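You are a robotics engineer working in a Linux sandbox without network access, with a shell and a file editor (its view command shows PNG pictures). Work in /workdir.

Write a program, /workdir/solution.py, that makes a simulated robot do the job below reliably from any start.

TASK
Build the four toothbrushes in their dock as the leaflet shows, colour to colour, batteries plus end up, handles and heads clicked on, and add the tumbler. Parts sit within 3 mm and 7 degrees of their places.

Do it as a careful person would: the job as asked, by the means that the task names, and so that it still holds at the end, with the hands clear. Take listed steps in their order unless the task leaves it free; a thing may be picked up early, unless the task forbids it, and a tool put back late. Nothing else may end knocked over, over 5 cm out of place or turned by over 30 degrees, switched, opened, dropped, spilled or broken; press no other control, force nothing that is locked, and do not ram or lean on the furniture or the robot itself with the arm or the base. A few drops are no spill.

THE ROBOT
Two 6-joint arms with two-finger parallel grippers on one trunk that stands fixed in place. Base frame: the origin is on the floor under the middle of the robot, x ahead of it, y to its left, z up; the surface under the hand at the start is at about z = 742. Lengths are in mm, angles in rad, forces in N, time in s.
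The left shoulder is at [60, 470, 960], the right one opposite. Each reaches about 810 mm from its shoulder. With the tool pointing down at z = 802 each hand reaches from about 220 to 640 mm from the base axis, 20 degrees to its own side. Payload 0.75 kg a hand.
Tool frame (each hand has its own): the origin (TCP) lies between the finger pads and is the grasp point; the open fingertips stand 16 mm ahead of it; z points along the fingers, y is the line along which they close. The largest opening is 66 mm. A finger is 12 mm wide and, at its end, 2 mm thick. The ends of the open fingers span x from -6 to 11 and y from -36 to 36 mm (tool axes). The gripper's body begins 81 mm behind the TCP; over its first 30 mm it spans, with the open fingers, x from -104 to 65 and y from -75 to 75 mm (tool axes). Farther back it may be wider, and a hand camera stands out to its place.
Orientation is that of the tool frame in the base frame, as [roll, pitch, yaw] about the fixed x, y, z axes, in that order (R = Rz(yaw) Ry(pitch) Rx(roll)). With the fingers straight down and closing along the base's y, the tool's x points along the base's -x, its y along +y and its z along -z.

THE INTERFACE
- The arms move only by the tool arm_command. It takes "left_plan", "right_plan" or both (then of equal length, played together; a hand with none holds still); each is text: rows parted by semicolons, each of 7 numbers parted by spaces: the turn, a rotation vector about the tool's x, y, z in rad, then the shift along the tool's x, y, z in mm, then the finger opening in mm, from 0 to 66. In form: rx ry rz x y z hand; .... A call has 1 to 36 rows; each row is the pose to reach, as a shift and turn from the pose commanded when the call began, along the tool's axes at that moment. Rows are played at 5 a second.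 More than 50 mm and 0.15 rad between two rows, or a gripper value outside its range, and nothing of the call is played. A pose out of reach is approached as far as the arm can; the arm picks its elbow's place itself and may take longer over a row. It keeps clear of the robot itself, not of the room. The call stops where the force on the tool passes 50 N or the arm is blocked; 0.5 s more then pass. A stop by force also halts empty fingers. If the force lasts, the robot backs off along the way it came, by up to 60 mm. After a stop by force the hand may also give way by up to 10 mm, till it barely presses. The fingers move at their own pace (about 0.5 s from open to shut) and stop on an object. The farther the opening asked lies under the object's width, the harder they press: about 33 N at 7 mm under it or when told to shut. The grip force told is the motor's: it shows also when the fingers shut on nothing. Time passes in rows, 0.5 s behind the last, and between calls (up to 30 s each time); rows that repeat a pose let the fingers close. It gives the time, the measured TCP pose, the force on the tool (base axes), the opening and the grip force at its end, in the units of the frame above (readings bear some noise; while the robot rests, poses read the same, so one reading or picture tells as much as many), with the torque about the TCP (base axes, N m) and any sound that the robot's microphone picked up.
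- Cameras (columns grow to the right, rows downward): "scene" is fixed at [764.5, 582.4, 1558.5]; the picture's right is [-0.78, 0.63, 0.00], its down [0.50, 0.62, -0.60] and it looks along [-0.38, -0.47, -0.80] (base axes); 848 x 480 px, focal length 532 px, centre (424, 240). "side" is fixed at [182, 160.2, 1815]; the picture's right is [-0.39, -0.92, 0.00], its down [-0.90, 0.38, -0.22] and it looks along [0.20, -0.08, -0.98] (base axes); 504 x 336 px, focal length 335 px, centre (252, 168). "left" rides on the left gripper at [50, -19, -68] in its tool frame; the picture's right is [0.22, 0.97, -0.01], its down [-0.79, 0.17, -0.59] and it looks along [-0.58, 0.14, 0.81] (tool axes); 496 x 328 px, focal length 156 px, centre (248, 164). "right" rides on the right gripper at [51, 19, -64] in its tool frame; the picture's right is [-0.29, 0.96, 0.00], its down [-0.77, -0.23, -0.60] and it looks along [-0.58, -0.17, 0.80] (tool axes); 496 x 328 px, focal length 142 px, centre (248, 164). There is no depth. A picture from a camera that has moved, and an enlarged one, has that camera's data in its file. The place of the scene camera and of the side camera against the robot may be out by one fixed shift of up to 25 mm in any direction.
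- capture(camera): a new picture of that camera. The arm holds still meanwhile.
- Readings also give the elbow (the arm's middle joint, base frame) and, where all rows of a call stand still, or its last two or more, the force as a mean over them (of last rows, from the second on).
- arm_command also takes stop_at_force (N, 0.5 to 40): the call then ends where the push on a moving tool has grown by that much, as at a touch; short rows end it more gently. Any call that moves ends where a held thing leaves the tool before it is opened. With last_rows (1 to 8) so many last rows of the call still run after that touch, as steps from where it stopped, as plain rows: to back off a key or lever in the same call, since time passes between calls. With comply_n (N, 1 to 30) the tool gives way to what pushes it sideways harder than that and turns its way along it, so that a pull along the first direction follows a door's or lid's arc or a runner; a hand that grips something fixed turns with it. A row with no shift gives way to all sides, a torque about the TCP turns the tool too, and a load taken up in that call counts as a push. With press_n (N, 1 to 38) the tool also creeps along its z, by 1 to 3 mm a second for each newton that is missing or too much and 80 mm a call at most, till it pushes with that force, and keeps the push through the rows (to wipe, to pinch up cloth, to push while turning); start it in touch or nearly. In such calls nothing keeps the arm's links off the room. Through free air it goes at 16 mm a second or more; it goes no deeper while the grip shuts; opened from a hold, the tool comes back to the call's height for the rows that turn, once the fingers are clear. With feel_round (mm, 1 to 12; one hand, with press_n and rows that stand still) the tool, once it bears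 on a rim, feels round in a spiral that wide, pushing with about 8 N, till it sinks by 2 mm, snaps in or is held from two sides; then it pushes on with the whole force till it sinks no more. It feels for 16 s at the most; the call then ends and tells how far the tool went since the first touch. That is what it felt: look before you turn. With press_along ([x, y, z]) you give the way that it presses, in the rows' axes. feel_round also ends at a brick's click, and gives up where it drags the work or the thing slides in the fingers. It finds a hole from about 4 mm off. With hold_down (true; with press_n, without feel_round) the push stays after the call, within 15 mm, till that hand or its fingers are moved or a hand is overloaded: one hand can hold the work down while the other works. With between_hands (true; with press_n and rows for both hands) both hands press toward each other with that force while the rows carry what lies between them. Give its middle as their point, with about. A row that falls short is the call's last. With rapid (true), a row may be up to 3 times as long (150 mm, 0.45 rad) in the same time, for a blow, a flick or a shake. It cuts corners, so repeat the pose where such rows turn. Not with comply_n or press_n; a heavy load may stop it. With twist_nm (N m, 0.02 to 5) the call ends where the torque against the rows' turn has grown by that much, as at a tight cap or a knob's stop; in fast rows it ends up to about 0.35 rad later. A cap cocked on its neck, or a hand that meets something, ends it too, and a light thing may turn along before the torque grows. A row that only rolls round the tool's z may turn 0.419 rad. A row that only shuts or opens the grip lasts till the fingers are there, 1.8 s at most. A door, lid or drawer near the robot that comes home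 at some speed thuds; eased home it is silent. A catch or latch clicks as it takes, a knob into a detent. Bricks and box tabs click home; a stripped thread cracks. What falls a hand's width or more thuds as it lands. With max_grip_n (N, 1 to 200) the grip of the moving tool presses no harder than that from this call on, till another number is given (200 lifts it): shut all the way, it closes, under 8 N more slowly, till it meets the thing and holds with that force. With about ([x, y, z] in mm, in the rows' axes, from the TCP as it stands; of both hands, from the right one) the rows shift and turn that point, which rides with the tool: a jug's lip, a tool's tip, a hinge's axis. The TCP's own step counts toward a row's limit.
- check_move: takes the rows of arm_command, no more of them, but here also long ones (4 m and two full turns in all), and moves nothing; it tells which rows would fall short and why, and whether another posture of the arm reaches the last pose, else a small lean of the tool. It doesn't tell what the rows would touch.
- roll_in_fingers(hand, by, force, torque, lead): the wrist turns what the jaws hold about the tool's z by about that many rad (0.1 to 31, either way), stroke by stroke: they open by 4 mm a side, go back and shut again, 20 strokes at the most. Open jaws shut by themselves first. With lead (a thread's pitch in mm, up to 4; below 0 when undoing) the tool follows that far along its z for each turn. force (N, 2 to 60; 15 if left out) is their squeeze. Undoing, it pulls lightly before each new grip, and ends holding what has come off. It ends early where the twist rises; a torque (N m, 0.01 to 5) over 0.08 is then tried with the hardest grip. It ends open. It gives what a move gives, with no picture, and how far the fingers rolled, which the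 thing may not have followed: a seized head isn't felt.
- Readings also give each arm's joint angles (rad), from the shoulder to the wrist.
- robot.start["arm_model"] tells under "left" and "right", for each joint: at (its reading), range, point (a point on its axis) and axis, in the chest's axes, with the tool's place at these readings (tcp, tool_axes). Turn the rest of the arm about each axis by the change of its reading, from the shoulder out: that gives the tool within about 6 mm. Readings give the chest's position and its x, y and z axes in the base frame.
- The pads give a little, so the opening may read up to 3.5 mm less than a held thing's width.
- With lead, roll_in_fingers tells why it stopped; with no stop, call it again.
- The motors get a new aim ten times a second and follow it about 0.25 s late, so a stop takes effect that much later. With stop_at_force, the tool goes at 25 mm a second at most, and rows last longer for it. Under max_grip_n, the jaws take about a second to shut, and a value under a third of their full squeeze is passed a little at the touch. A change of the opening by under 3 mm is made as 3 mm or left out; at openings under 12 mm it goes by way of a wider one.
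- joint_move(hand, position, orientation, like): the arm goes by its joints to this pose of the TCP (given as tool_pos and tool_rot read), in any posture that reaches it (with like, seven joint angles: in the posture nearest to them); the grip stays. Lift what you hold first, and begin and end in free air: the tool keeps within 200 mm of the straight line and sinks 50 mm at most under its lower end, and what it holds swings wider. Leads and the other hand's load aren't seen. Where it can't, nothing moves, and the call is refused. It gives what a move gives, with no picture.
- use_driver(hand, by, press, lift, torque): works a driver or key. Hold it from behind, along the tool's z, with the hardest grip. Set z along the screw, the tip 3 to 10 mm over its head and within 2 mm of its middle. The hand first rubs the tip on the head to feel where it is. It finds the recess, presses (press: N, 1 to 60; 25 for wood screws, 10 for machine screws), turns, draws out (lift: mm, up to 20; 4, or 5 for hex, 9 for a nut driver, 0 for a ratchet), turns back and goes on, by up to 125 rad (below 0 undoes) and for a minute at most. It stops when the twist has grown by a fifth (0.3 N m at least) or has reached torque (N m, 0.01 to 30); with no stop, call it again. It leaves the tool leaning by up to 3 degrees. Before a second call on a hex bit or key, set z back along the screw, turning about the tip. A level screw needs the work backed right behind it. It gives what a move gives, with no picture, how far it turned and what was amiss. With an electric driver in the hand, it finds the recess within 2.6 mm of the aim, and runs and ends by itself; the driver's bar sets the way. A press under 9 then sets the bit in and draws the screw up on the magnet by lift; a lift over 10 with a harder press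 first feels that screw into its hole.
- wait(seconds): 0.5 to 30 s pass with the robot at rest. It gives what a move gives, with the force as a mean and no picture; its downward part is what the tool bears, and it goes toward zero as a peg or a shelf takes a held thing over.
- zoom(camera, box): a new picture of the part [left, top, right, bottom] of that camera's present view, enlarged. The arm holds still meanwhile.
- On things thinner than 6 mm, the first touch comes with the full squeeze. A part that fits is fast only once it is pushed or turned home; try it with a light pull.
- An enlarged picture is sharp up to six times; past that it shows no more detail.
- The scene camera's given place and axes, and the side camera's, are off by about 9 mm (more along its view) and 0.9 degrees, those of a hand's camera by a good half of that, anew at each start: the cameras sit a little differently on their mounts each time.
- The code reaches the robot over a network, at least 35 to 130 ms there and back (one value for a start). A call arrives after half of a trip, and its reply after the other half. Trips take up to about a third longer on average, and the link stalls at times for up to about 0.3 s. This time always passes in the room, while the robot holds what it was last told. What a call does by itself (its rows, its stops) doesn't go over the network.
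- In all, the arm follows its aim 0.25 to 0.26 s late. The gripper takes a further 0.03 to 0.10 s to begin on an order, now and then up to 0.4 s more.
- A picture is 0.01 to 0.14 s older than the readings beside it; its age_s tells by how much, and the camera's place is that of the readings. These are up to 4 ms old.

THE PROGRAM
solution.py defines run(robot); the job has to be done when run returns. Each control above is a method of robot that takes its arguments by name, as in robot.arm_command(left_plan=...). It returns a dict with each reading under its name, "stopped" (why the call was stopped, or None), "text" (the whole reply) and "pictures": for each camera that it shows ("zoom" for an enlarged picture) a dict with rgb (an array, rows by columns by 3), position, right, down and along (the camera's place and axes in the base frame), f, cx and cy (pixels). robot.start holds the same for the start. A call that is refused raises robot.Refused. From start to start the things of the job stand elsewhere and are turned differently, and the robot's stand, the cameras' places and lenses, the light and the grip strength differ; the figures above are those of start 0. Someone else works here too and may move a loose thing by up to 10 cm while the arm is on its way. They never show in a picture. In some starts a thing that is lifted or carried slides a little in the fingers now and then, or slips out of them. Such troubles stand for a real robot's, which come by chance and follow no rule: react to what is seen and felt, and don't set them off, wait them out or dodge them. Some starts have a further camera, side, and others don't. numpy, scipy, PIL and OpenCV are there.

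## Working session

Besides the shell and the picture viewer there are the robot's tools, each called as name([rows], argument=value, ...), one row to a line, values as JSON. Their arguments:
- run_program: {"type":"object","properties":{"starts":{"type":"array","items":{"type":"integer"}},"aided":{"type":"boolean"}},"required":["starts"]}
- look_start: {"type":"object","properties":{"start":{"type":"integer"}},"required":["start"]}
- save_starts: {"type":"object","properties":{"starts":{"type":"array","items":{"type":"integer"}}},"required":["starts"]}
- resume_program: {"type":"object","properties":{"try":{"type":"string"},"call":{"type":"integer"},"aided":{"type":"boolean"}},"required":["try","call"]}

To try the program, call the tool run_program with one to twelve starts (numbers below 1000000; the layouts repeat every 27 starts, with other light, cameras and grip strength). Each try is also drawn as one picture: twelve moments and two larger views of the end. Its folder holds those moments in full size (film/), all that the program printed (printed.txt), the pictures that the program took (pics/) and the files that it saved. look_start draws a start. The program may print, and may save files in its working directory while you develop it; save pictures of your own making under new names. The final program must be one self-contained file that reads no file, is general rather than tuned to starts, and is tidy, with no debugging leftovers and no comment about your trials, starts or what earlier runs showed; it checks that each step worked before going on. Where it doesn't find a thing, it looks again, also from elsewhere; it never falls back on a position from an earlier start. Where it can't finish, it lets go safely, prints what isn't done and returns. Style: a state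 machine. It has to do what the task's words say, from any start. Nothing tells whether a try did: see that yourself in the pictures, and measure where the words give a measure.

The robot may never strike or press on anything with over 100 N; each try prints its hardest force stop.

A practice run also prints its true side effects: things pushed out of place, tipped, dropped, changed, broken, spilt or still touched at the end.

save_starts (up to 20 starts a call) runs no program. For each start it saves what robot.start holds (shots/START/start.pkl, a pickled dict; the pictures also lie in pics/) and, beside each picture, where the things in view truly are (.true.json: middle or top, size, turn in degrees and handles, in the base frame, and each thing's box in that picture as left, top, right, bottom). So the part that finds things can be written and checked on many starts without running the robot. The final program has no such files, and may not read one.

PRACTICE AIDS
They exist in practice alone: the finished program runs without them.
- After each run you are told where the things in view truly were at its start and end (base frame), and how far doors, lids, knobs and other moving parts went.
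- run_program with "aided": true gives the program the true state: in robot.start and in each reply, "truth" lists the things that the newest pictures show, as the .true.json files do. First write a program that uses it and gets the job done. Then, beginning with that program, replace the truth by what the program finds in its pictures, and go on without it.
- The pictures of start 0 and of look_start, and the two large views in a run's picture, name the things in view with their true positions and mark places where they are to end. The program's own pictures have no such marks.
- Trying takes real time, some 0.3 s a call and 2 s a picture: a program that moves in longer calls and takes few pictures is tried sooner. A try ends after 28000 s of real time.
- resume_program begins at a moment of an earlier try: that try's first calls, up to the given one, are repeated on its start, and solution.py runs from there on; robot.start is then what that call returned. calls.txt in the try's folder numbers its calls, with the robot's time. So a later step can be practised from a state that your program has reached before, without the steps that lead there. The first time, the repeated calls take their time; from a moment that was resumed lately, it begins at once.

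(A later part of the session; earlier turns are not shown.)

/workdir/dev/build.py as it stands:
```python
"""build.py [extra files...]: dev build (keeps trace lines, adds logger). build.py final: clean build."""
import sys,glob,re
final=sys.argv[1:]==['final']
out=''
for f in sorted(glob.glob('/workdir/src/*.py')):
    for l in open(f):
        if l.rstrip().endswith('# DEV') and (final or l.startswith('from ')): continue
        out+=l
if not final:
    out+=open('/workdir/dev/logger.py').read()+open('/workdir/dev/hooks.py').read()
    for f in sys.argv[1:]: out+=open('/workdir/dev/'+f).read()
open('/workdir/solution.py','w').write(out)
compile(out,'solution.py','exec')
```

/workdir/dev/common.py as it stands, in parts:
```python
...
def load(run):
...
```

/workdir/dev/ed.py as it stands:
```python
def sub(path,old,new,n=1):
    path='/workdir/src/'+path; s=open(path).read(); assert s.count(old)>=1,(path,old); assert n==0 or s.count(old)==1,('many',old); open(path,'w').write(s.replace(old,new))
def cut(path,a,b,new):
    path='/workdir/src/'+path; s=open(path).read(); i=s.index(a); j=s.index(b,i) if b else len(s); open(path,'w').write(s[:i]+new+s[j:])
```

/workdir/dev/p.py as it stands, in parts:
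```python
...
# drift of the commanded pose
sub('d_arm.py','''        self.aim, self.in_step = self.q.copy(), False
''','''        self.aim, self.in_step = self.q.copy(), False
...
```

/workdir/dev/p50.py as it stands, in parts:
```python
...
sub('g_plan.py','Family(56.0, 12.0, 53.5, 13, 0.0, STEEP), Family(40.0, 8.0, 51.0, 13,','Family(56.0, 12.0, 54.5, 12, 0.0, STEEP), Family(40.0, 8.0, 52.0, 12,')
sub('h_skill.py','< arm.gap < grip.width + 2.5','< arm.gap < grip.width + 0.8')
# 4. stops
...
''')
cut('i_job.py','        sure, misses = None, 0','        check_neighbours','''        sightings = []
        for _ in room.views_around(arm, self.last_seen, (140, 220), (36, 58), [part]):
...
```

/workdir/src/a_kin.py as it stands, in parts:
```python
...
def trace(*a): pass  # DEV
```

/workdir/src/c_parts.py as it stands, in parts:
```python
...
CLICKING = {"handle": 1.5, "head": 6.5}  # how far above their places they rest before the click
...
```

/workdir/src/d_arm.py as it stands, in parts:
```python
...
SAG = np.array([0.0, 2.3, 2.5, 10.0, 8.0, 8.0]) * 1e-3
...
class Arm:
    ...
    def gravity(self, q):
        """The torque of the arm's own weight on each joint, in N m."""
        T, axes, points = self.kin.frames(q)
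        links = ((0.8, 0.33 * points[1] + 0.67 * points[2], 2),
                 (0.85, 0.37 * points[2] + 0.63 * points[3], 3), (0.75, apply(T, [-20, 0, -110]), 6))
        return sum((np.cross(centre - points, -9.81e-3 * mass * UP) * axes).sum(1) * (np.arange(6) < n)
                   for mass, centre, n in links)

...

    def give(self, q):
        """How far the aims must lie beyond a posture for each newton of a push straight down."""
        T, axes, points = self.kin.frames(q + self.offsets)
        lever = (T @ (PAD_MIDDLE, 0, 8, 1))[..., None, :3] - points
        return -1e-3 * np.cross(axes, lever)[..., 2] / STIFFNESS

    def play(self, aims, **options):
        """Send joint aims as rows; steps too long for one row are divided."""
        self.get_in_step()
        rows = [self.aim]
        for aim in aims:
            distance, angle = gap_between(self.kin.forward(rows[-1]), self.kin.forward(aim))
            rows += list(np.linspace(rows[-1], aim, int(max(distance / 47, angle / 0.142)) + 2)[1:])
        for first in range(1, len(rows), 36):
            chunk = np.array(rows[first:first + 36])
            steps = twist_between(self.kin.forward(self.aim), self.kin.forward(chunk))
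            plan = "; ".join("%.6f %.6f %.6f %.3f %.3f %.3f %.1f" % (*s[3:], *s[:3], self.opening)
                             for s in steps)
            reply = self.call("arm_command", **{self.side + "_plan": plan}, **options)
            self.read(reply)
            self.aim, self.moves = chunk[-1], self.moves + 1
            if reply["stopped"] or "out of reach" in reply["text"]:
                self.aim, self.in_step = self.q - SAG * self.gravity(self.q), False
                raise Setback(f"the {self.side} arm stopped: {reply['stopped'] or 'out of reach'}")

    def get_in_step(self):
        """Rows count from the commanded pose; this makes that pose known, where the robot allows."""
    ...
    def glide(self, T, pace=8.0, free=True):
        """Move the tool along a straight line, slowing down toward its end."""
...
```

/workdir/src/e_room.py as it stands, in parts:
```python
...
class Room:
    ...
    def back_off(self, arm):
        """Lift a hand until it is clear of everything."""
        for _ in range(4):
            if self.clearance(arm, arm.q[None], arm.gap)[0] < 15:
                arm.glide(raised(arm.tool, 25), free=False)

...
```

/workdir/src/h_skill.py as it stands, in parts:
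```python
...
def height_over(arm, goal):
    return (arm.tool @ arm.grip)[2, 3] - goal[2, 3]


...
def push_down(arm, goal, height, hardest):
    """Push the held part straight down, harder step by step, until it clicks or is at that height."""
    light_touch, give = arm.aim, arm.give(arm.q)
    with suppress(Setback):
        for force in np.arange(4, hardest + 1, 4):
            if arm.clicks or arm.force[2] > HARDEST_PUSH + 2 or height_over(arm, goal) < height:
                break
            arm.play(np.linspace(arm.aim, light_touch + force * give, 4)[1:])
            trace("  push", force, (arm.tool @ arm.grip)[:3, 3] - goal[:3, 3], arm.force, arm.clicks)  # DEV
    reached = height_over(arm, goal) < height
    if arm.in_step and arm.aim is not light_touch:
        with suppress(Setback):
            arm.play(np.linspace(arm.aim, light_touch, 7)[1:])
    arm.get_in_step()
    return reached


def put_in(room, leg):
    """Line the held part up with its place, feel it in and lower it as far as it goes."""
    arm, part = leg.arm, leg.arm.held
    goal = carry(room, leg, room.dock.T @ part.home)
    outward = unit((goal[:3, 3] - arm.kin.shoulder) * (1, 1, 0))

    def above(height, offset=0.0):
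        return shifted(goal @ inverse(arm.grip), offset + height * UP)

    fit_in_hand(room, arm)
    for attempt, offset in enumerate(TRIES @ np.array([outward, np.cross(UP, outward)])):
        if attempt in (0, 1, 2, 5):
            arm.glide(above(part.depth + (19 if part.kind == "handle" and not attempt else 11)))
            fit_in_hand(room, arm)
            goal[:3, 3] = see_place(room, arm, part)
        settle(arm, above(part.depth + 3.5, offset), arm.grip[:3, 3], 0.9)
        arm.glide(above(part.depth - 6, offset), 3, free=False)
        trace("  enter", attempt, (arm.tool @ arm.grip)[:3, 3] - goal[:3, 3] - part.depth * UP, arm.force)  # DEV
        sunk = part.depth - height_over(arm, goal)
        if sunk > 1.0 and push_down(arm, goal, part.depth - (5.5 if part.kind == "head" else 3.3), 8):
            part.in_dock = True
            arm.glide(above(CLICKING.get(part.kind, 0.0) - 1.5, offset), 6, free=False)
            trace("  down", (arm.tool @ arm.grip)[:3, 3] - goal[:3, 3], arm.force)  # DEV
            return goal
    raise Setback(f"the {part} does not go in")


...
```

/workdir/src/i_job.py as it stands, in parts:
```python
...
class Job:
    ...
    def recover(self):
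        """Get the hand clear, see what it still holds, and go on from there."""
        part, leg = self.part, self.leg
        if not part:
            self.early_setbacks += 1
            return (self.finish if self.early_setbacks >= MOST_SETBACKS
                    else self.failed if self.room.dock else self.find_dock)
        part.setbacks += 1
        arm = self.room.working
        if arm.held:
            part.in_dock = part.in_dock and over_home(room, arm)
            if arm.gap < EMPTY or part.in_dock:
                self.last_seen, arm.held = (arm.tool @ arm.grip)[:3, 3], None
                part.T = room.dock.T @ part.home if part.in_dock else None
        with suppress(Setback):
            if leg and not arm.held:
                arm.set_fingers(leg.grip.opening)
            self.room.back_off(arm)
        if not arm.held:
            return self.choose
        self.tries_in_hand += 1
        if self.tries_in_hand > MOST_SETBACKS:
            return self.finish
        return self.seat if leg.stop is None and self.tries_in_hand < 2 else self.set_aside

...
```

```bash
cd /workdir/dev && cat > p51.py <<'E'
from ed import *
sub('d_arm.py','self.aim, self.in_step = self.q - SAG * self.gravity(self.q), False','self.aim, self.in_step = self.neutral(), False',0)
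sub('d_arm.py','''    def give(self, q):''','''    def neutral(self):
        """The aim at which the joints would rest where they are, pushing on nothing."""
        return self.q - SAG * self.gravity(self.q) - self.learnt.mean(0)

    def give(self, q):''')
cut('h_skill.py','    reached = height_over(arm, goal) < height','def put_in','''        if arm.aim is not light_touch:
            arm.play(np.linspace(arm.aim, arm.neutral(), 7)[1:])
    arm.get_in_step()


''')
cut('h_skill.py','        sunk = part.depth - height_over','            trace("  down"','''        entered = part.depth - (5.5 if part.kind == "head" else 3.3)
        if height_over(arm, goal) < part.depth - 1:
            push_down(arm, goal, entered, 8)
        if height_over(arm, goal) < entered:
            part.in_dock = True
            if not arm.clicks:
                arm.glide(above(CLICKING.get(part.kind, 0.0) - 1.5, offset), 6, free=False)
''')
sub('i_job.py','''        part, leg = self.part, self.leg
        if not part:''','''        room, part, leg = self.room, self.part, self.leg
        if not part:''')
sub('i_job.py','''                    else self.failed if self.room.dock else self.find_dock)
        part.setbacks += 1
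        arm = self.room.working''','''                    else self.failed if room.dock else self.find_dock)
        part.setbacks += 1
        arm = room.working''')
sub('i_job.py','''            self.room.back_off(arm)
        if not arm.held:''','''            room.back_off(arm)
        if not arm.held:''')
E
python p51.py && python build.py && sed -n '/^def push_down/,$p' ../src/h_skill.py
```

```text
def push_down(arm, goal, height, hardest):
    """Push the held part straight down, harder step by step, until it clicks or is at that height."""
    light_touch, give = arm.aim, arm.give(arm.q)
    with suppress(Setback):
        for force in np.arange(4, hardest + 1, 4):
            if arm.clicks or arm.force[2] > HARDEST_PUSH + 2 or height_over(arm, goal) < height:
                break
            arm.play(np.linspace(arm.aim, light_touch + force * give, 4)[1:])
            trace("  push", force, (arm.tool @ arm.grip)[:3, 3] - goal[:3, 3], arm.force, arm.clicks)  # DEV
        if arm.aim is not light_touch:
            arm.play(np.linspace(arm.aim, arm.neutral(), 7)[1:])
    arm.get_in_step()


def put_in(room, leg):
    """Line the held part up with its place, feel it in and lower it as far as it goes."""
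    arm, part = leg.arm, leg.arm.held
    goal = carry(room, leg, room.dock.T @ part.home)
    outward = unit((goal[:3, 3] - arm.kin.shoulder) * (1, 1, 0))

    def above(height, offset=0.0):
        return shifted(goal @ inverse(arm.grip), offset + height * UP)

    fit_in_hand(room, arm)
    for attempt, offset in enumerate(TRIES @ np.array([outward, np.cross(UP, outward)])):
        if attempt in (0, 1, 2, 5):
            arm.glide(above(part.depth + (19 if part.kind == "handle" and not attempt else 11)))
            fit_in_hand(room, arm)
            goal[:3, 3] = see_place(room, arm, part)
        settle(arm, above(part.depth + 3.5, offset), arm.grip[:3, 3], 0.9)
        arm.glide(above(part.depth - 6, offset), 3, free=False)
        trace("  enter", attempt, (arm.tool @ arm.grip)[:3, 3] - goal[:3, 3] - part.depth * UP, arm.force)  # DEV
        entered = part.depth - (5.5 if part.kind == "head" else 3.3)
        if height_over(arm, goal) < part.depth - 1:
            push_down(arm, goal, entered, 8)
        if height_over(arm, goal) < entered:
            part.in_dock = True
            if not arm.clicks:
                arm.glide(above(CLICKING.get(part.kind, 0.0) - 1.5, offset), 6, free=False)
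            trace("  down", (arm.tool @ arm.grip)[:3, 3] - goal[:3, 3], arm.force)  # DEV
            return goal
    raise Setback(f"the {part} does not go in")


def push_home(room, arm, goal):
    """Push the held part home; if a click fails to come, see that it has not been pushed off."""
    part = arm.held
    if part.kind in CLICKING:
        push_down(arm, goal, -5, HARDEST_PUSH)
        part.clicked |= arm.clicks > 0
        if not part.clicked:
            fit_in_hand(room, arm)
            if not over_home(room, arm):
                raise Setback(f"the {part} has come off")
    else:
        push_down(arm, goal, 1.5, 16)


def over_home(room, arm):
    """Whether the held part is in its place, if not all the way down."""
    offset = inverse(room.dock.T @ arm.held.home) @ arm.tool @ arm.grip
    return np.hypot(*offset[:2, 3]) < 6 and offset[2, 3] < arm.held.depth and offset[2, 2] > 0.97
```

run_program(starts=[8,9,10,11,12,13,29,30], aided=true)

```text
start 8: the program ran to its end; ended at 917 s after 678 calls; force stops 0; side effects: none; picture: runs/015_start8/film.png
truly, at the start (base frame, mm): toothbrush dock middle [302.0, 23.0, 766.0], turned -95.0 degrees; orange battery barrel middle [223.0, 282.0, 771.0], turned 174.0 degrees; battery middle [261.0, 476.0, 774.0], turned -3.0 degrees; green battery barrel middle [510.0, 254.0, 771.0], turned 92.0 degrees; battery middle [406.0, 160.0, 774.0], turned 21.0 degrees; purple battery barrel middle [392.0, 510.0, 771.0], turned 73.0 degrees; battery middle [480.0, 127.0, 774.0], turned -158.0 degrees; blue battery barrel middle [459.0, 171.0, 771.0], turned 68.0 degrees; battery middle [335.0, 261.0, 774.0], turned -146.0 degrees; rinsing tumbler middle [555.0, -33.0, 786.0],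 turned -174.0 degrees; orange motor handle middle [429.0, 35.0, 761.0], turned 53.0 degrees; orange brush head middle [238.0, -276.0, 796.0], turned -110.0 degrees; green motor handle middle [466.0, -99.0, 761.0], turned -128.0 degrees; green brush head middle [262.0, -227.0, 796.0], turned -66.0 degrees; purple motor handle middle [361.0, -309.0, 761.0], turned 59.0 degrees; purple brush head middle [228.0, -329.0, 796.0], turned -121.0 degrees
truly, at the end (base frame, mm): toothbrush dock middle [302.0, 24.0, 766.0], turned -95.0 degrees; orange battery barrel middle [312.0, 130.0, 786.0], turned -118.0 degrees; battery middle [299.0, -21.0, 797.0], turned 38.0 degrees; green battery barrel middle [307.0, 80.0, 786.0], turned 119.0 degrees; purple battery barrel middle [303.0, 30.0, 786.0], turned 16.0 degrees; battery middle [307.0, 80.0, 797.0], turned 173.0 degrees; blue battery barrel middle [298.0, -21.0, 786.0], turned 36.0 degrees; rinsing tumbler middle [293.0, -79.0, 801.0], turned -86.0 degrees; orange motor handle middle [312.0, 130.0, 846.0], turned 52.0 degrees; orange brush head middle [310.0, 130.0, 910.0], turned -93.0 degrees; green motor handle middle [307.0, 80.0, 846.0], turned -174.0 degrees; green brush head middle [305.0, 80.0, 911.0], turned -94.0 degrees; purple motor handle middle [303.0, 30.0, 846.0], turned -83.0 degrees; purple brush head middle [301.0, 30.0, 911.0], turned -94.0 degrees; blue motor handle middle [298.0, -21.0, 846.0], turned -18.0 degrees; blue brush head middle [296.0, -20.0, 911.0], turned -95.0 degrees
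Setback: the green barrel is not seen where it was
All four toothbrushes and the tumbler are in the dock.

start 9: the program ran to its end; ended at 990 s after 723 calls; force stops 0; side effects: none; picture: runs/015_start9/film.png
truly, at the start (base frame, mm): toothbrush dock middle [335.0, -19.0, 761.0], turned -97.0 degrees; orange battery barrel middle [667.0, 251.0, 766.0], turned -43.0 degrees; battery middle [443.0, 462.0, 769.0], turned 70.0 degrees; green battery barrel middle [320.0, 321.0, 766.0], turned 130.0 degrees; battery middle [336.0, 470.0, 769.0], turned 93.0 degrees; purple battery barrel middle [420.0, 169.0, 766.0], turned 2.0 degrees; battery middle [543.0, 212.0, 769.0], turned -76.0 degrees; blue battery barrel middle [500.0, 199.0, 766.0], turned 42.0 degrees; battery middle [297.0, 210.0, 769.0], turned -112.0 degrees; rinsing tumbler middle [519.0, 39.0, 781.0], turned -122.0 degrees; orange motor handle middle [480.0, -311.0, 756.0], turned -108.0 degrees; orange brush head middle [222.0, -270.0, 792.0], turned -73.0 degrees; green motor handle middle [346.0, -418.0, 756.0], turned -145.0 degrees; green brush head middle [257.0, -364.0, 792.0], turned -67.0 degrees; purple motor handle middle [453.0, -47.0, 756.0], turned 57.0 degrees; purple brush head middle [221.0, -213.0, 792.0], turned -83.0 degrees
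truly, at the end (base frame, mm): toothbrush dock middle [334.0, -18.0, 761.0], turned -98.0 degrees; orange battery barrel middle [349.0, 86.0, 781.0], turned -128.0 degrees; battery middle [343.0, 37.0, 792.0], turned -52.0 degrees; green battery barrel middle [342.0, 37.0, 781.0], turned 76.0 degrees; battery middle [328.0, -62.0, 792.0], turned -80.0 degrees; purple battery barrel middle [335.0, -12.0, 781.0], turned -57.0 degrees; battery middle [335.0, -12.0, 792.0], turned -138.0 degrees; blue battery barrel middle [328.0, -62.0, 781.0], turned -22.0 degrees; rinsing tumbler middle [321.0, -119.0, 796.0], turned -73.0 degrees; orange motor handle middle [349.0, 86.0, 841.0], turned -168.0 degrees; orange brush head middle [347.0, 87.0, 904.0], turned -98.0 degrees; green motor handle middle [342.0, 37.0, 841.0], turned -176.0 degrees; green brush head middle [340.0, 38.0, 904.0], turned -97.0 degrees; purple motor handle middle [335.0, -12.0, 841.0], turned 71.0 degrees; purple brush head middle [334.0, -12.0, 904.0], turned -97.0 degrees; blue motor handle middle [328.0, -62.0, 841.0], turned -42.0 degrees
Setback: the green barrel is no longer where it was
Setback: the green barrel is not seen where it was
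All four toothbrushes and the tumbler are in the dock.

start 10: the program ran to its end; ended at 1847 s after 1296 calls; force stops 0; side effects: none; picture: runs/015_start10/film.png
truly, at the start (base frame, mm): toothbrush dock middle [375.0, -112.0, 752.0], turned -82.0 degrees; orange battery barrel middle [234.0, 390.0, 758.0], turned 137.0 degrees; battery middle [262.0, 208.0, 761.0], turned -31.0 degrees; green battery barrel middle [520.0, 150.0, 758.0], turned 138.0 degrees; battery middle [577.0, 346.0, 761.0], turned -4.0 degrees; purple battery barrel middle [291.0, 94.0, 758.0], turned 76.0 degrees; battery middle [412.0, 251.0, 761.0], turned 99.0 degrees; blue battery barrel middle [337.0, 328.0, 758.0], turned -90.0 degrees; battery middle [365.0, 247.0, 761.0], turned -69.0 degrees; rinsing tumbler middle [533.0, 17.0, 774.0], turned -9.0 degrees; orange motor handle middle [547.0, -212.0, 747.0], turned -95.0 degrees; orange brush head middle [304.0, -431.0, 784.0], turned -130.0 degrees; green motor handle middle [506.0, -390.0, 747.0], turned 89.0 degrees; green brush head middle [361.0, -368.0, 784.0], turned -128.0 degrees; purple motor handle middle [533.0, -112.0, 747.0], turned -94.0 degrees; purple brush head middle [279.0, -449.0, 784.0], turned -122.0 degrees
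truly, at the end (base frame, mm): toothbrush dock middle [375.0, -110.0, 752.0], turned -82.0 degrees; orange battery barrel middle [358.0, 4.0, 774.0], turned -176.0 degrees; battery middle [358.0, 5.0, 786.0], turned 22.0 degrees; green battery barrel middle [366.0, -49.0, 774.0], turned 79.0 degrees; battery middle [381.0, -158.0, 786.0], turned -133.0 degrees; purple battery barrel middle [374.0, -104.0, 774.0], turned 94.0 degrees; blue battery barrel middle [381.0, -158.0, 774.0], turned -11.0 degrees; rinsing tumbler middle [390.0, -221.0, 791.0], turned 50.0 degrees; orange motor handle middle [358.0, 4.0, 839.0], turned -176.0 degrees; orange brush head middle [356.0, 4.0, 909.0], turned -80.0 degrees; green motor handle middle [366.0, -49.0, 839.0], turned 162.0 degrees; green brush head middle [364.0, -50.0, 909.0], turned -82.0 degrees; purple motor handle middle [374.0, -104.0, 839.0], turned -89.0 degrees; purple brush head middle [372.0, -104.0, 909.0], turned -82.0 degrees; blue motor handle middle [381.0, -158.0, 839.0], turned -33.0 degrees; blue brush head middle [379.0, -158.0, 909.0], turned -81.0 degrees
Setback: the orange head is not in its place
Setback: the orange head is not to be found
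Setback: the orange head is not to be found
Not done: orange head

start 11: the program ran to its end; ended at 1057 s after 746 calls; force stops 0; side effects: none; picture: runs/015_start11/film.png
truly, at the start (base frame, mm): toothbrush dock middle [328.0, -20.0, 758.0], turned 82.0 degrees; orange battery barrel middle [330.0, 256.0, 764.0], turned 172.0 degrees; battery middle [495.0, 55.0, 767.0], turned 132.0 degrees; green battery barrel middle [355.0, 175.0, 764.0], turned -36.0 degrees; battery middle [522.0, 174.0, 767.0], turned -93.0 degrees; purple battery barrel middle [389.0, 482.0, 764.0], turned -66.0 degrees; battery middle [246.0, 355.0, 767.0], turned 173.0 degrees; blue battery barrel middle [501.0, 474.0, 764.0], turned 116.0 degrees; battery middle [294.0, 303.0, 767.0], turned 174.0 degrees; rinsing tumbler middle [547.0, -73.0, 780.0], turned -136.0 degrees; orange motor handle middle [585.0, -428.0, 753.0], turned -151.0 degrees; orange brush head middle [283.0, -396.0, 790.0], turned -90.0 degrees; green motor handle middle [515.0, -254.0, 753.0], turned -29.0 degrees; green brush head middle [282.0, -306.0, 790.0], turned -90.0 degrees; purple motor handle middle [451.0, -407.0, 753.0], turned 171.0 degrees; purple brush head middle [282.0, -351.0, 790.0], turned -90.0 degrees
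truly, at the end (base frame, mm): toothbrush dock middle [327.0, -20.0, 758.0], turned 82.0 degrees; orange battery barrel middle [310.0, -136.0, 781.0], turned 24.0 degrees; battery middle [309.0, -136.0, 793.0], turned 116.0 degrees; green battery barrel middle [318.0, -81.0, 781.0], turned -176.0 degrees; battery middle [317.0, -81.0, 793.0], turned -99.0 degrees; purple battery barrel middle [326.0, -26.0, 781.0], turned 115.0 degrees; battery middle [334.0, 29.0, 793.0], turned -86.0 degrees; blue battery barrel middle [334.0, 28.0, 781.0], turned -1.0 degrees; battery middle [326.0, -26.0, 793.0], turned 55.0 degrees; rinsing tumbler middle [344.0, 92.0, 797.0], turned 133.0 degrees; orange motor handle middle [310.0, -136.0, 847.0], turned -35.0 degrees; orange brush head middle [312.0, -136.0, 917.0], turned 81.0 degrees; green motor handle middle [318.0, -81.0, 847.0], turned -35.0 degrees; green brush head middle [320.0, -81.0, 917.0], turned 81.0 degrees; purple motor handle middle [326.0, -26.0, 847.0], turned -49.0 degrees; purple brush head middle [328.0, -27.0, 917.0], turned 81.0 degrees
All four toothbrushes and the tumbler are in the dock.

start 12: the program ran to its end; ended at 1115 s after 808 calls; force stops 0; side effects: none; picture: runs/015_start12/film.png
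truly, at the start (base frame, mm): toothbrush dock middle [395.0, -15.0, 758.0], turned -77.0 degrees; orange battery barrel middle [513.0, 226.0, 764.0], turned -179.0 degrees; battery middle [245.0, 63.0, 767.0], turned -174.0 degrees; green battery barrel middle [233.0, 108.0, 764.0], turned 74.0 degrees; battery middle [289.0, -35.0, 767.0], turned -123.0 degrees; purple battery barrel middle [457.0, 378.0, 764.0], turned 24.0 degrees; battery middle [278.0, 429.0, 767.0], turned -4.0 degrees; blue battery barrel middle [251.0, 376.0, 764.0], turned -58.0 degrees; battery middle [508.0, 342.0, 767.0], turned -162.0 degrees; rinsing tumbler middle [551.0, -22.0, 780.0], turned 104.0 degrees; orange motor handle middle [455.0, 99.0, 753.0], turned 19.0 degrees; orange brush head middle [310.0, -327.0, 791.0], turned -91.0 degrees; green motor handle middle [534.0, -167.0, 753.0], turned -130.0 degrees; green brush head middle [311.0, -226.0, 791.0], turned -91.0 degrees; purple motor handle middle [700.0, -327.0, 753.0], turned -140.0 degrees; purple brush head middle [310.0, -276.0, 791.0], turned -91.0 degrees
truly, at the end (base frame, mm): toothbrush dock middle [395.0, -15.0, 758.0], turned -77.0 degrees; orange battery barrel middle [368.0, 100.0, 781.0], turned 145.0 degrees; battery middle [380.0, 45.0, 793.0], turned -97.0 degrees; green battery barrel middle [380.0, 45.0, 781.0], turned 106.0 degrees; battery middle [393.0, -10.0, 793.0], turned -133.0 degrees; purple battery barrel middle [393.0, -9.0, 781.0], turned 74.0 degrees; blue battery barrel middle [406.0, -64.0, 781.0], turned 25.0 degrees; battery middle [368.0, 101.0, 793.0], turned 118.0 degrees; rinsing tumbler middle [422.0, -127.0, 798.0], turned 148.0 degrees; orange motor handle middle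 [368.0, 100.0, 848.0], turned 70.0 degrees; orange brush head middle [366.0, 99.0, 919.0], turned -75.0 degrees; green motor handle middle [380.0, 46.0, 848.0], turned -162.0 degrees; green brush head middle [378.0, 45.0, 919.0], turned -76.0 degrees; purple motor handle middle [393.0, -9.0, 848.0], turned 146.0 degrees; purple brush head middle [391.0, -10.0, 919.0], turned -76.0 degrees; blue motor handle middle [406.0, -64.0, 848.0], turned -58.0 degrees
All four toothbrushes and the tumbler are in the dock.

start 13: the program ran to its end; ended at 1412 s after 1011 calls; force stops 0; side effects: none; picture: runs/015_start13/film.png
truly, at the start (base frame, mm): toothbrush dock middle [460.0, 63.0, 755.0], turned -83.0 degrees; orange battery barrel middle [338.0, 291.0, 760.0], turned -152.0 degrees; battery middle [379.0, 264.0, 763.0], turned 2.0 degrees; green battery barrel middle [544.0, 548.0, 760.0], turned 117.0 degrees; battery middle [380.0, 424.0, 763.0], turned 67.0 degrees; purple battery barrel middle [420.0, 512.0, 760.0], turned 145.0 degrees; battery middle [555.0, 201.0, 763.0], turned 170.0 degrees; blue battery barrel middle [657.0, 434.0, 760.0], turned 6.0 degrees; battery middle [304.0, 405.0, 763.0], turned 86.0 degrees; rinsing tumbler middle [607.0, 150.0, 776.0], turned -114.0 degrees; orange motor handle middle [641.0, -13.0, 749.0], turned -15.0 degrees; orange brush head middle [415.0, -216.0, 787.0], turned -104.0 degrees; green motor handle middle [598.0, -232.0, 749.0], turned 39.0 degrees; green brush head middle [454.0, -190.0, 787.0], turned -112.0 degrees; purple motor handle middle [548.0, -432.0, 749.0], turned -103.0 degrees; purple brush head middle [386.0, -303.0, 787.0], turned -109.0 degrees
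truly, at the end (base frame, mm): toothbrush dock middle [460.0, 64.0, 755.0], turned -84.0 degrees; orange battery barrel middle [447.0, 176.0, 776.0], turned 168.0 degrees; battery middle [447.0, 176.0, 787.0], turned -74.0 degrees; green battery barrel middle [453.0, 124.0, 776.0], turned 44.0 degrees; battery middle [342.0, 428.0, 744.0], turned 85.0 degrees; purple battery barrel middle [459.0, 70.0, 776.0], turned 177.0 degrees; battery middle [454.0, 123.0, 787.0], turned 167.0 degrees; blue battery barrel middle [465.0, 18.0, 776.0], turned -57.0 degrees; battery middle [466.0, 17.0, 787.0], turned 167.0 degrees; rinsing tumbler middle [471.0, -45.0, 792.0], turned -26.0 degrees; orange motor handle middle [447.0, 176.0, 840.0], turned 108.0 degrees; orange brush head middle [445.0, 176.0, 907.0], turned -85.0 degrees; green motor handle middle [453.0, 124.0, 840.0], turned -124.0 degrees; green brush head middle [451.0, 123.0, 907.0], turned -84.0 degrees; purple motor handle middle [548.0, -432.0, 749.0], turned -103.0 degrees; purple brush head middle [386.0, -303.0, 787.0], turned -109.0 degrees
Setback: the left arm stopped: stopped in row 5 (left hand): the held thing left the tool; the commanded pose is now the measured one
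Setback: the left arm stopped: stopped in row 5 (left hand): the held thing left the tool; the commanded pose is now the measured one
Setback: the battery is not seen where it was
Setback: no hand can bring the battery to its place
Setback: the battery is not seen where it was
Setback: no hand can bring the battery to its place
Setback: the battery is not seen where it was
Not done: battery, purple handle, purple head

start 29: the program ran to its end; ended at 1042 s after 722 calls; force stops 0; side effects: none; picture: runs/015_start29/film.png
truly, at the start (base frame, mm): toothbrush dock middle [402.0, 121.0, 755.0], turned -170.0 degrees; orange battery barrel middle [226.0, 470.0, 759.0], turned -132.0 degrees; battery middle [202.0, 571.0, 762.0], turned 111.0 degrees; green battery barrel middle [565.0, 477.0, 759.0], turned 7.0 degrees; battery middle [548.0, 214.0, 762.0], turned 160.0 degrees; purple battery barrel middle [401.0, 263.0, 759.0], turned 73.0 degrees; battery middle [283.0, 296.0, 762.0], turned 58.0 degrees; blue battery barrel middle [448.0, 200.0, 759.0], turned 47.0 degrees; battery middle [257.0, 180.0, 762.0], turned -126.0 degrees; rinsing tumbler middle [280.0, 346.0, 774.0], turned -166.0 degrees; orange motor handle middle [464.0, -130.0, 749.0], turned 6.0 degrees; orange brush head middle [314.0, -191.0, 784.0], turned -92.0 degrees; green motor handle middle [535.0, 4.0, 750.0], turned -3.0 degrees; green brush head middle [317.0, -89.0, 784.0], turned -92.0 degrees; purple motor handle middle [480.0, 261.0, 750.0], turned 128.0 degrees; purple brush head middle [315.0, -140.0, 784.0], turned -92.0 degrees
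truly, at the end (base frame, mm): toothbrush dock middle [402.0, 121.0, 755.0], turned -170.0 degrees; orange battery barrel middle [502.0, 139.0, 774.0], turned -2.0 degrees; battery middle [410.0, 48.0, 745.0], turned -125.0 degrees; green battery barrel middle [454.0, 130.0, 774.0], turned 85.0 degrees; battery middle [502.0, 139.0, 784.0], turned 155.0 degrees; purple battery barrel middle [406.0, 122.0, 774.0], turned 101.0 degrees; battery middle [407.0, 122.0, 784.0], turned -60.0 degrees; blue battery barrel middle [360.0, 114.0, 774.0], turned 69.0 degrees; battery middle [454.0, 131.0, 784.0], turned -11.0 degrees; rinsing tumbler middle [280.0, 346.0, 774.0], turned -166.0 degrees; orange motor handle middle [502.0, 139.0, 831.0], turned -110.0 degrees; orange brush head middle [275.0, 241.0, 784.0], turned -176.0 degrees; green motor handle middle [454.0, 130.0, 831.0], turned 99.0 degrees; green brush head middle [454.0, 132.0, 892.0], turned -171.0 degrees; purple motor handle middle [406.0, 122.0, 831.0], turned -136.0 degrees; purple brush head middle [406.0, 124.0, 892.0], turned -170.0 degrees
Setback: the orange barrel is not seen where it was
Setback: the battery is not in its place
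Setback: no hand can bring the battery to its place
Setback: the left arm stopped: stopped in row 6 (left hand): the held thing left the tool; the commanded pose is now the measured one
Setback: no hand can bring the battery to its place
Setback: no hand can bring the battery to its place
Setback: no hand can bring the battery to its place
Setback: no hand can bring the battery to its place
Setback: the orange handle is not seen where it was
Setback: the orange handle is not seen where it was
Setback: something is in the way of the orange head
Setback: there is no room to set the orange head down
Setback: there is no room to set the orange head down
Setback: there is no room to set the orange head down
Setback: there is no room to set the orange head down
Setback: there is no room to set the orange head down
Setback: there is no room to set the orange head down
Setback: there is no room to set the orange head down
Not done: battery, blue handle, blue head, orange head, tumbler

start 30: the program ran to its end; ended at 1222 s after 808 calls; force stops 0; side effects: none; picture: runs/015_start30/film.png
truly, at the start (base frame, mm): toothbrush dock middle [352.0, 118.0, 764.0], turned -86.0 degrees; orange battery barrel middle [420.0, 589.0, 769.0], turned 10.0 degrees; battery middle [453.0, 511.0, 772.0], turned -136.0 degrees; green battery barrel middle [283.0, 23.0, 769.0], turned -59.0 degrees; battery middle [473.0, 253.0, 772.0], turned -63.0 degrees; purple battery barrel middle [563.0, 361.0, 769.0], turned -13.0 degrees; battery middle [420.0, 253.0, 772.0], turned 16.0 degrees; blue battery barrel middle [263.0, 497.0, 769.0], turned -124.0 degrees; battery middle [444.0, 40.0, 772.0], turned -126.0 degrees; rinsing tumbler middle [534.0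, 133.0, 785.0], turned -59.0 degrees; orange motor handle middle [539.0, -50.0, 758.0], turned -176.0 degrees; orange brush head middle [269.0, -217.0, 796.0], turned -133.0 degrees; green motor handle middle [622.0, -245.0, 758.0], turned -96.0 degrees; green brush head middle [329.0, -126.0, 796.0], turned -114.0 degrees; purple motor handle middle [388.0, -273.0, 758.0], turned -159.0 degrees; purple brush head middle [222.0, -242.0, 796.0], turned -138.0 degrees
truly, at the end (base frame, mm): toothbrush dock middle [352.0, 118.0, 764.0], turned -86.0 degrees; orange battery barrel middle [344.0, 233.0, 786.0], turned -89.0 degrees; battery middle [356.0, 70.0, 797.0], turned 151.0 degrees; green battery barrel middle [348.0, 178.0, 786.0], turned -123.0 degrees; purple battery barrel middle [351.0, 125.0, 786.0], turned -85.0 degrees; blue battery barrel middle [356.0, 70.0, 786.0], turned 46.0 degrees; battery middle [351.0, 124.0, 797.0], turned -108.0 degrees; rinsing tumbler middle [360.0, 6.0, 802.0], turned 26.0 degrees; orange motor handle middle [344.0, 233.0, 851.0], turned -125.0 degrees; orange brush head middle [342.0, 232.0, 920.0], turned -87.0 degrees; green motor handle middle [348.0, 178.0, 851.0], turned 76.0 degrees; green brush head middle [346.0, 178.0, 920.0], turned -87.0 degrees; purple motor handle middle [351.0, 125.0, 851.0], turned -76.0 degrees; purple brush head middle [349.0, 124.0, 920.0], turned -88.0 degrees; blue motor handle middle [356.0, 70.0, 851.0], turned -61.0 degrees; blue brush head middle [354.0, 70.0, 920.0], turned -85.0 degrees
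All four toothbrushes and the tumbler are in the dock.
```

```bash
cd /workdir/runs && n=$(grep -n SETBACK 015_start13/trace.txt | head -1 | cut -d: -f1); tail -n +$((n-8)) 015_start13/trace.txt | grep -v "scan\|hidden" | cut -c1-170 | head -60; grep -n "SETBACK\|STATE search" 015_start13/trace.txt | cut -c1-100
```

```text
[358]   close battery 1.00 141 1.00 [0.31 0.59 1.25] 12.65
[358] STATE locate battery
[360]   close battery 0.99 140 0.99 [ 0.18 -0.19 -0.32] 13.06
[361] STATE take battery
[361] plan battery end 0 side 0 grip (0, 12) lateral 0.00 cost 1.17 0.63 direct 1.17
[364]   close battery 0.97 136 0.97 [-0.46 -0.5  -0.7 ] 15.83
[366]   settle 0 [ 0.28 -0.29  0.11]
[367]   shut 13.10 14.21
[368] SETBACK the left arm stopped: stopped in row 5 (left hand): the held thing left the tool; the commanded pose is now the measured one
[368] STATE recover battery
[370] STATE choose battery
[370] STATE search battery
[374]   close battery 0.95 103 0.95 [ 0.02  0.6  -0.88] 163.57
[375]   close battery 0.49 54 0.49 [-0.27 -0.02  0.28] -2.36
[375] STATE locate battery
[377]   close battery 0.85 126 0.85 [-1.19 -0.46  0.4 ] 171.07
[378] STATE take battery
[378] plan battery end lying side 0 grip (1, -90) lateral 0.00 cost 17.39 5.51 direct inf
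[381]   close battery 0.90 109 0.90 [ 2.37 -1.04 -0.4 ] 162.68
[387]   settle 4 [-1.8   0.5  -0.01]
[388]   shut 13.10 14.21
[389] SETBACK the left arm stopped: stopped in row 5 (left hand): the held thing left the tool; the commanded pose is now the measured one
[389] STATE recover battery
[391] STATE choose battery
[391] STATE locate battery
[393]   close battery 0.99 140 0.99 [-1.41  1.13  0.02] 13.35
[394]   close tumbler 0.96 134 0.96 [-4.97  2.45  1.26] 4.74
[395] STATE take battery
[395] plan battery end 0 side 0 grip (0, 12) lateral -0.00 cost 1.08 0.54 direct 1.08
[398]   close battery 0.99 135 0.99 [ 0.79 -0.34  0.43] 10.25
[400]   settle 0 [-0.04 -0.19 -0.63]
[401]   shut 13.00 14.21
[403]   inhand 1.00 78 1.00 [ 0.37  0.46  0.58  0.52 -0.58 -0.  ] gap 13.00
[403] STATE seat battery
[403]   carry 0.59
[406]   inhand 1.00 78 1.00 [-0.23 -0.06  0.35 -0.24 -0.09  0.  ] gap 13.00
[408]   inhand 0.99 76 1.00 [-0.46  0.11  0.34  0.02  0.18 -0.  ] gap 13.00
[409]   dock 0.81 435 [-0.5   0.18 -0.2 ]
[409]   host 0.75 39 [ 0.19 -0.18]
[410]   settle 0 [ 0.44 -0.12  0.26]
[411]   enter 0 [ 0.2  -0.25 -6.51] [0.3 0.2 2. ]
[412]   down [ 1.45 -1.08  0.22] [ 0.8 -0.5  7.4]
[414] STATE verify battery
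[416]   see dock 0.89 434 [-0.95 -0.31  0.24 -0.09  0.08 -0.05]
[417]   close battery 0.99 82 0.54 [ 0.31 -0.71  1.25] 7.09
[417]   offset battery [ 0.74  0.22  1.25 -0.86  0.18 89.93] False [  0.9   0.1   0.6   0.  251. ]
[417] STATE choose battery
[417] STATE locate battery
[420]   close battery 0.98 139 0.98 [0.19 0.31 0.2 ] -10.09
[421] STATE take battery
[421] plan battery end 0 side 0 grip (0, 12) lateral 0.00 cost 1.14 0.60 direct 1.14
[424]   close battery 0.96 134 0.96 [-0.29 -0.21  0.16] -6.90
[426]   settle 0 [-0.33  0.42 -0.02]
[427]   shut 13.10 14.21
[429]   inhand 0.99 78 0.99 [ 0.72 -0.08  0.24 -0.16 -0.73 -0.  ] gap 13.10
[429] STATE seat battery
[429]   carry 0.58
[431]   inhand 0.95 75 0.96 [ 0.04 -0.01  0.05  0.07 -0.1  -0.  ] gap 13.10
[433]   inhand 0.93 74 0.94 [-0.08 -0.2  -0.01 -0.21  0.11  0.  ] gap 13.10
[434]   dock 0.86 362 [-0.62 -0.29  0.52]
193:[284] STATE search battery
270:[368] SETBACK the left arm stopped: stopped in row 5 (left hand): the held thing left the tool; 
273:[370] STATE search battery
284:[389] SETBACK the left arm stopped: stopped in row 5 (left hand): the held thing left the tool; 
332:[443] STATE search battery
373:[497] SETBACK the battery is not seen where it was
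376:[497] STATE search battery
497:[656] SETBACK no hand can bring the battery to its place
504:[662] SETBACK the battery is not seen where it was
507:[662] STATE search battery
520:[678] SETBACK no hand can bring the battery to its place
527:[684] SETBACK the battery is not seen where it was
```

```bash
cd /workdir/runs && n=$(grep -n SETBACK 015_start10/trace.txt | head -1 | cut -d: -f1); tail -n +$((n-9)) 015_start10/trace.txt | cut -c1-170 | head -10;  n=$(grep -n SETBACK 015_start29/trace.txt | head -2 | tail -1 | cut -d: -f1); tail -n +$((n-24)) 015_start29/trace.txt | cut -c1-170 | head -40
```

```text
[745]   offset green head [-0.68  0.4  -0.54  0.71 -1.65 -1.54] True [-0.4 -2.5  0.1  0.   0. ]
[745] STATE choose green head
[745] STATE verify orange head
[748]   see dock 0.76 443 [ 0.01  0.85  0.23  0.4   0.06 -0.07]
[749]   close orange head 1.00 138 0.32 [0.22 0.61 1.2 ] -79.67
[751]   see dock 0.87 558 [ 1.1   0.38 -0.91  0.43  0.    0.13]
[752]   close orange head 0.97 163 0.33 [0.52 0.16 0.6 ] -80.71
[754]   see dock 0.74 460 [-1.45 -0.71 -0.22  0.05  0.14 -0.11]
[755]   close orange head 0.98 122 0.25 [-0.21  0.6   0.83] -79.78
[755] SETBACK the orange head is not in its place
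[275]   inhand 0.60 31 0.80 [-2.79 -1.67 -0.7  -1.7   4.46 -0.03] gap 11.50
[276]   dock 0.75 115 [-0.26  0.36  0.41]
[276]   host 0.59 24 [-1.47 -0.71]
[277]   settle 0 [ 0.85  0.11 -0.39]
[278]   enter 0 [ 0.31 -3.22 -1.72] [ 3.1 -3.  11.9]
[279]   push 4 [ 0.51 -3.12 31.17] [ 1.6 -0.7 13.4] 0
[280]   push 8 [ 0.75 -3.17 31.1 ] [ 2.1 -2.4 18. ] 0
[283]   inhand 0.45 28 1.00 [ 12.77   4.01  -6.68   4.86 -17.09   0.12] gap 11.50
[284]   dock 0.74 149 [-0.26  0.57  0.14]
[284]   host 0.38 24 [-0.56  0.17]
[285]   settle 0 [ 0.68  0.03 -0.06]
[286]   enter 1 [-1.67  1.2  -6.64] [ 0.3 -0.1  1.8]
[287]   down [ 6.1  -2.81 17.47] [ 0.7  2.1 22.3]
[288]   push 4 [ 7.52 -3.95 16.02] [ 4.6 -2.7 22.9] 0
[289]   push 8 [ 9.25 -5.67 13.73] [ 1.7  0.8 23.6] 0
[290]   push 12 [10.93 -6.2  11.81] [ 10.  -10.2  24.5] 0
[291]   push 16 [11.89 -6.38 10.15] [ 5.4 -3.  26.1] 0
[294] STATE verify battery
[297]   see dock 0.80 237 [ 0.95 -0.53  0.84 -0.01  0.01  0.04]
[298]   close battery 0.11 6 0.00 [ 0.14  0.12 -2.69] -49.56
[300]   see dock 0.81 246 [-1.01  0.09  0.32 -0.12 -0.15  0.16]
[301]   close battery 0.27 15 0.00 [ 0.22  0.43 -7.99] -49.23
[303]   see dock 0.85 142 [ 0.85  0.27  0.04 -0.05 -0.02 -0.13]
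[304]   close battery 0.03 2 0.00 [-0.23  0.22  0.64] -55.39
[304] SETBACK the battery is not in its place
[304] STATE recover battery
[305] STATE choose battery
[305] STATE search battery
[308] scan 7 [429.  51. 758.] [('battery', 0.0), ('battery', 0.73), ('battery', 0.65)]
[309]   close battery 0.87 96 0.87 [-0.26 -1.35 -1.51] 142.48
[310]   close battery 0.49 58 0.49 [ 0.81  1.38 -0.27] -34.87
[310] STATE locate battery
[312]   close battery 0.92 136 0.92 [ 1.1  -0.07  0.02] 143.03
[313]   close blue handle 0.97 206 0.97 [-1.94 -1.46 -0.89] -63.02
[314] STATE take battery
[314] SETBACK no hand can bring the battery to its place
[314] STATE recover battery
[314] STATE choose battery
[314] STATE locate battery
[316]   close battery 0.96 129 0.96 [-1.82 -0.02  0.15] -5.29
```

```bash
cd /workdir/runs && grep -A14 "^\[26[0-9]\] STATE take" 015_start29/trace.txt | cut -c1-170; cd ../dev; cat show.py; python show.py 015_start29 266 271 273 275 276 283 284 298
```

```text
[262] STATE take battery
[262] plan battery end 0 side 0 grip (0, -15) lateral 0.01 cost 2.11 1.22 direct 2.11
[265]   close battery 0.66 76 0.66 [ 0.72 -1.77  0.37] -13.38
[267]   settle 0 [ 0.62 -0.63  0.39]
[268]   shut 11.50 12.82
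[270]   inhand 0.91 63 0.91 [-0.59  0.59  0.63  0.99  0.1   0.  ] gap 11.50
[270] STATE seat battery
[270]   carry 0.61
[273]   inhand 0.65 36 0.66 [-0.35 -0.37  0.8  -0.35  0.22  0.  ] gap 11.50
[275]   inhand 0.60 31 0.80 [-2.79 -1.67 -0.7  -1.7   4.46 -0.03] gap 11.50
[276]   dock 0.75 115 [-0.26  0.36  0.41]
[276]   host 0.59 24 [-1.47 -0.71]
[277]   settle 0 [ 0.85  0.11 -0.39]
[278]   enter 0 [ 0.31 -3.22 -1.72] [ 3.1 -3.  11.9]
[279]   push 4 [ 0.51 -3.12 31.17] [ 1.6 -0.7 13.4] 0
"""show.py run n n n: pictures by call number"""
from common import *
def pics(log):
    out={}; c=0
    for n,k,r in log[1:]:
        if n.startswith('note'): continue
        c+=1
        for p in r['pictures'].values(): out[c]=p
    return out
if __name__=='__main__':
    ims=[]
    for a in sys.argv[1:]:
        if 'start' in a: P=pics(load(a)); continue
        n=min(k for k in P if k>=int(a)); im=cv2.imread(P[n]['file']); cv2.putText(im,str(n),(5,20),0,.7,(255,255,255),2); ims.append(im)
    grid(ims,min(4,len(ims)),'../v/a.png')
```

View /workdir/v/a.png

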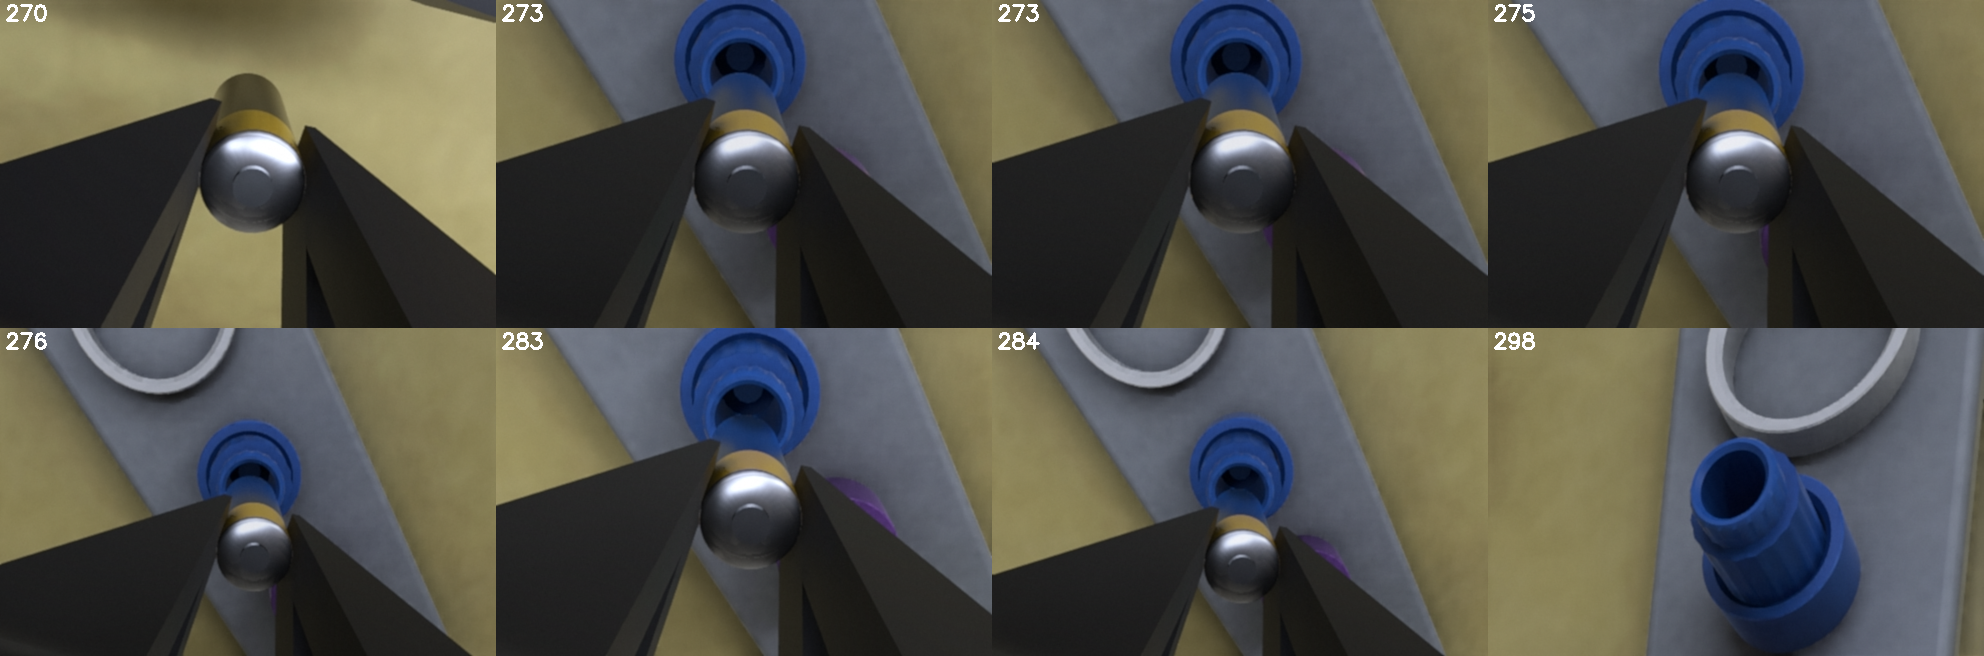

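```bash
cd /workdir/dev && cat > tr.py <<'E'
"""tr.py run name from to: true places of lying/moving things over time"""
from common import *
log=load(sys.argv[1]); c=0; seen=[]
for n,k,r in log[1:]:
    if n.startswith('note'): continue
    c+=1
    if int(sys.argv[3])<=c<=int(sys.argv[4]):
        for t in r.get('truth',[]):
            if sys.argv[2] in t['name'] and (t['tilt']>5 or len(sys.argv)>5):
                key=(tuple(t['centre']),t['tilt'])
                if key not in seen[-3:]: print(c,r['time'],t['name'],t['centre'],t['tilt'],t['yaw']); seen.append(key)
E
python tr.py 015_start13 battery 360 700 | head -40; cd ../runs; grep -B7 -A3 "SETBACK the left arm" 015_start29/trace.txt | cut -c1-150
```

```text
368 472.5 battery [347.0, 427.0, 744.0] 90 84.0
388 502.7 battery [347.0, 428.0, 744.0] 90 84.0
389 504.7 battery [342.0, 428.0, 744.0] 90 85.0
[399]   close battery 0.97 134 0.97 [0.27 2.85 1.4 ] 144.56
[400]   close blue handle 0.96 149 0.96 [-1.06 -0.55 -0.49] -63.08
[401] STATE take battery
[401] plan battery end 0 side 0 grip (1, 75) lateral 0.00 cost 7.37 4.65 direct 7.37
[404]   close battery 0.84 92 0.84 [-0.54  0.5  -1.97] 142.73
[408]   settle 2 [0.39 0.72 2.18]
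[409]   shut 11.80 12.82
[410] SETBACK the left arm stopped: stopped in row 6 (left hand): the held thing left the tool; the commanded pose is now the measured one
[410] STATE recover battery
[412] STATE choose battery
[412] STATE search battery
```

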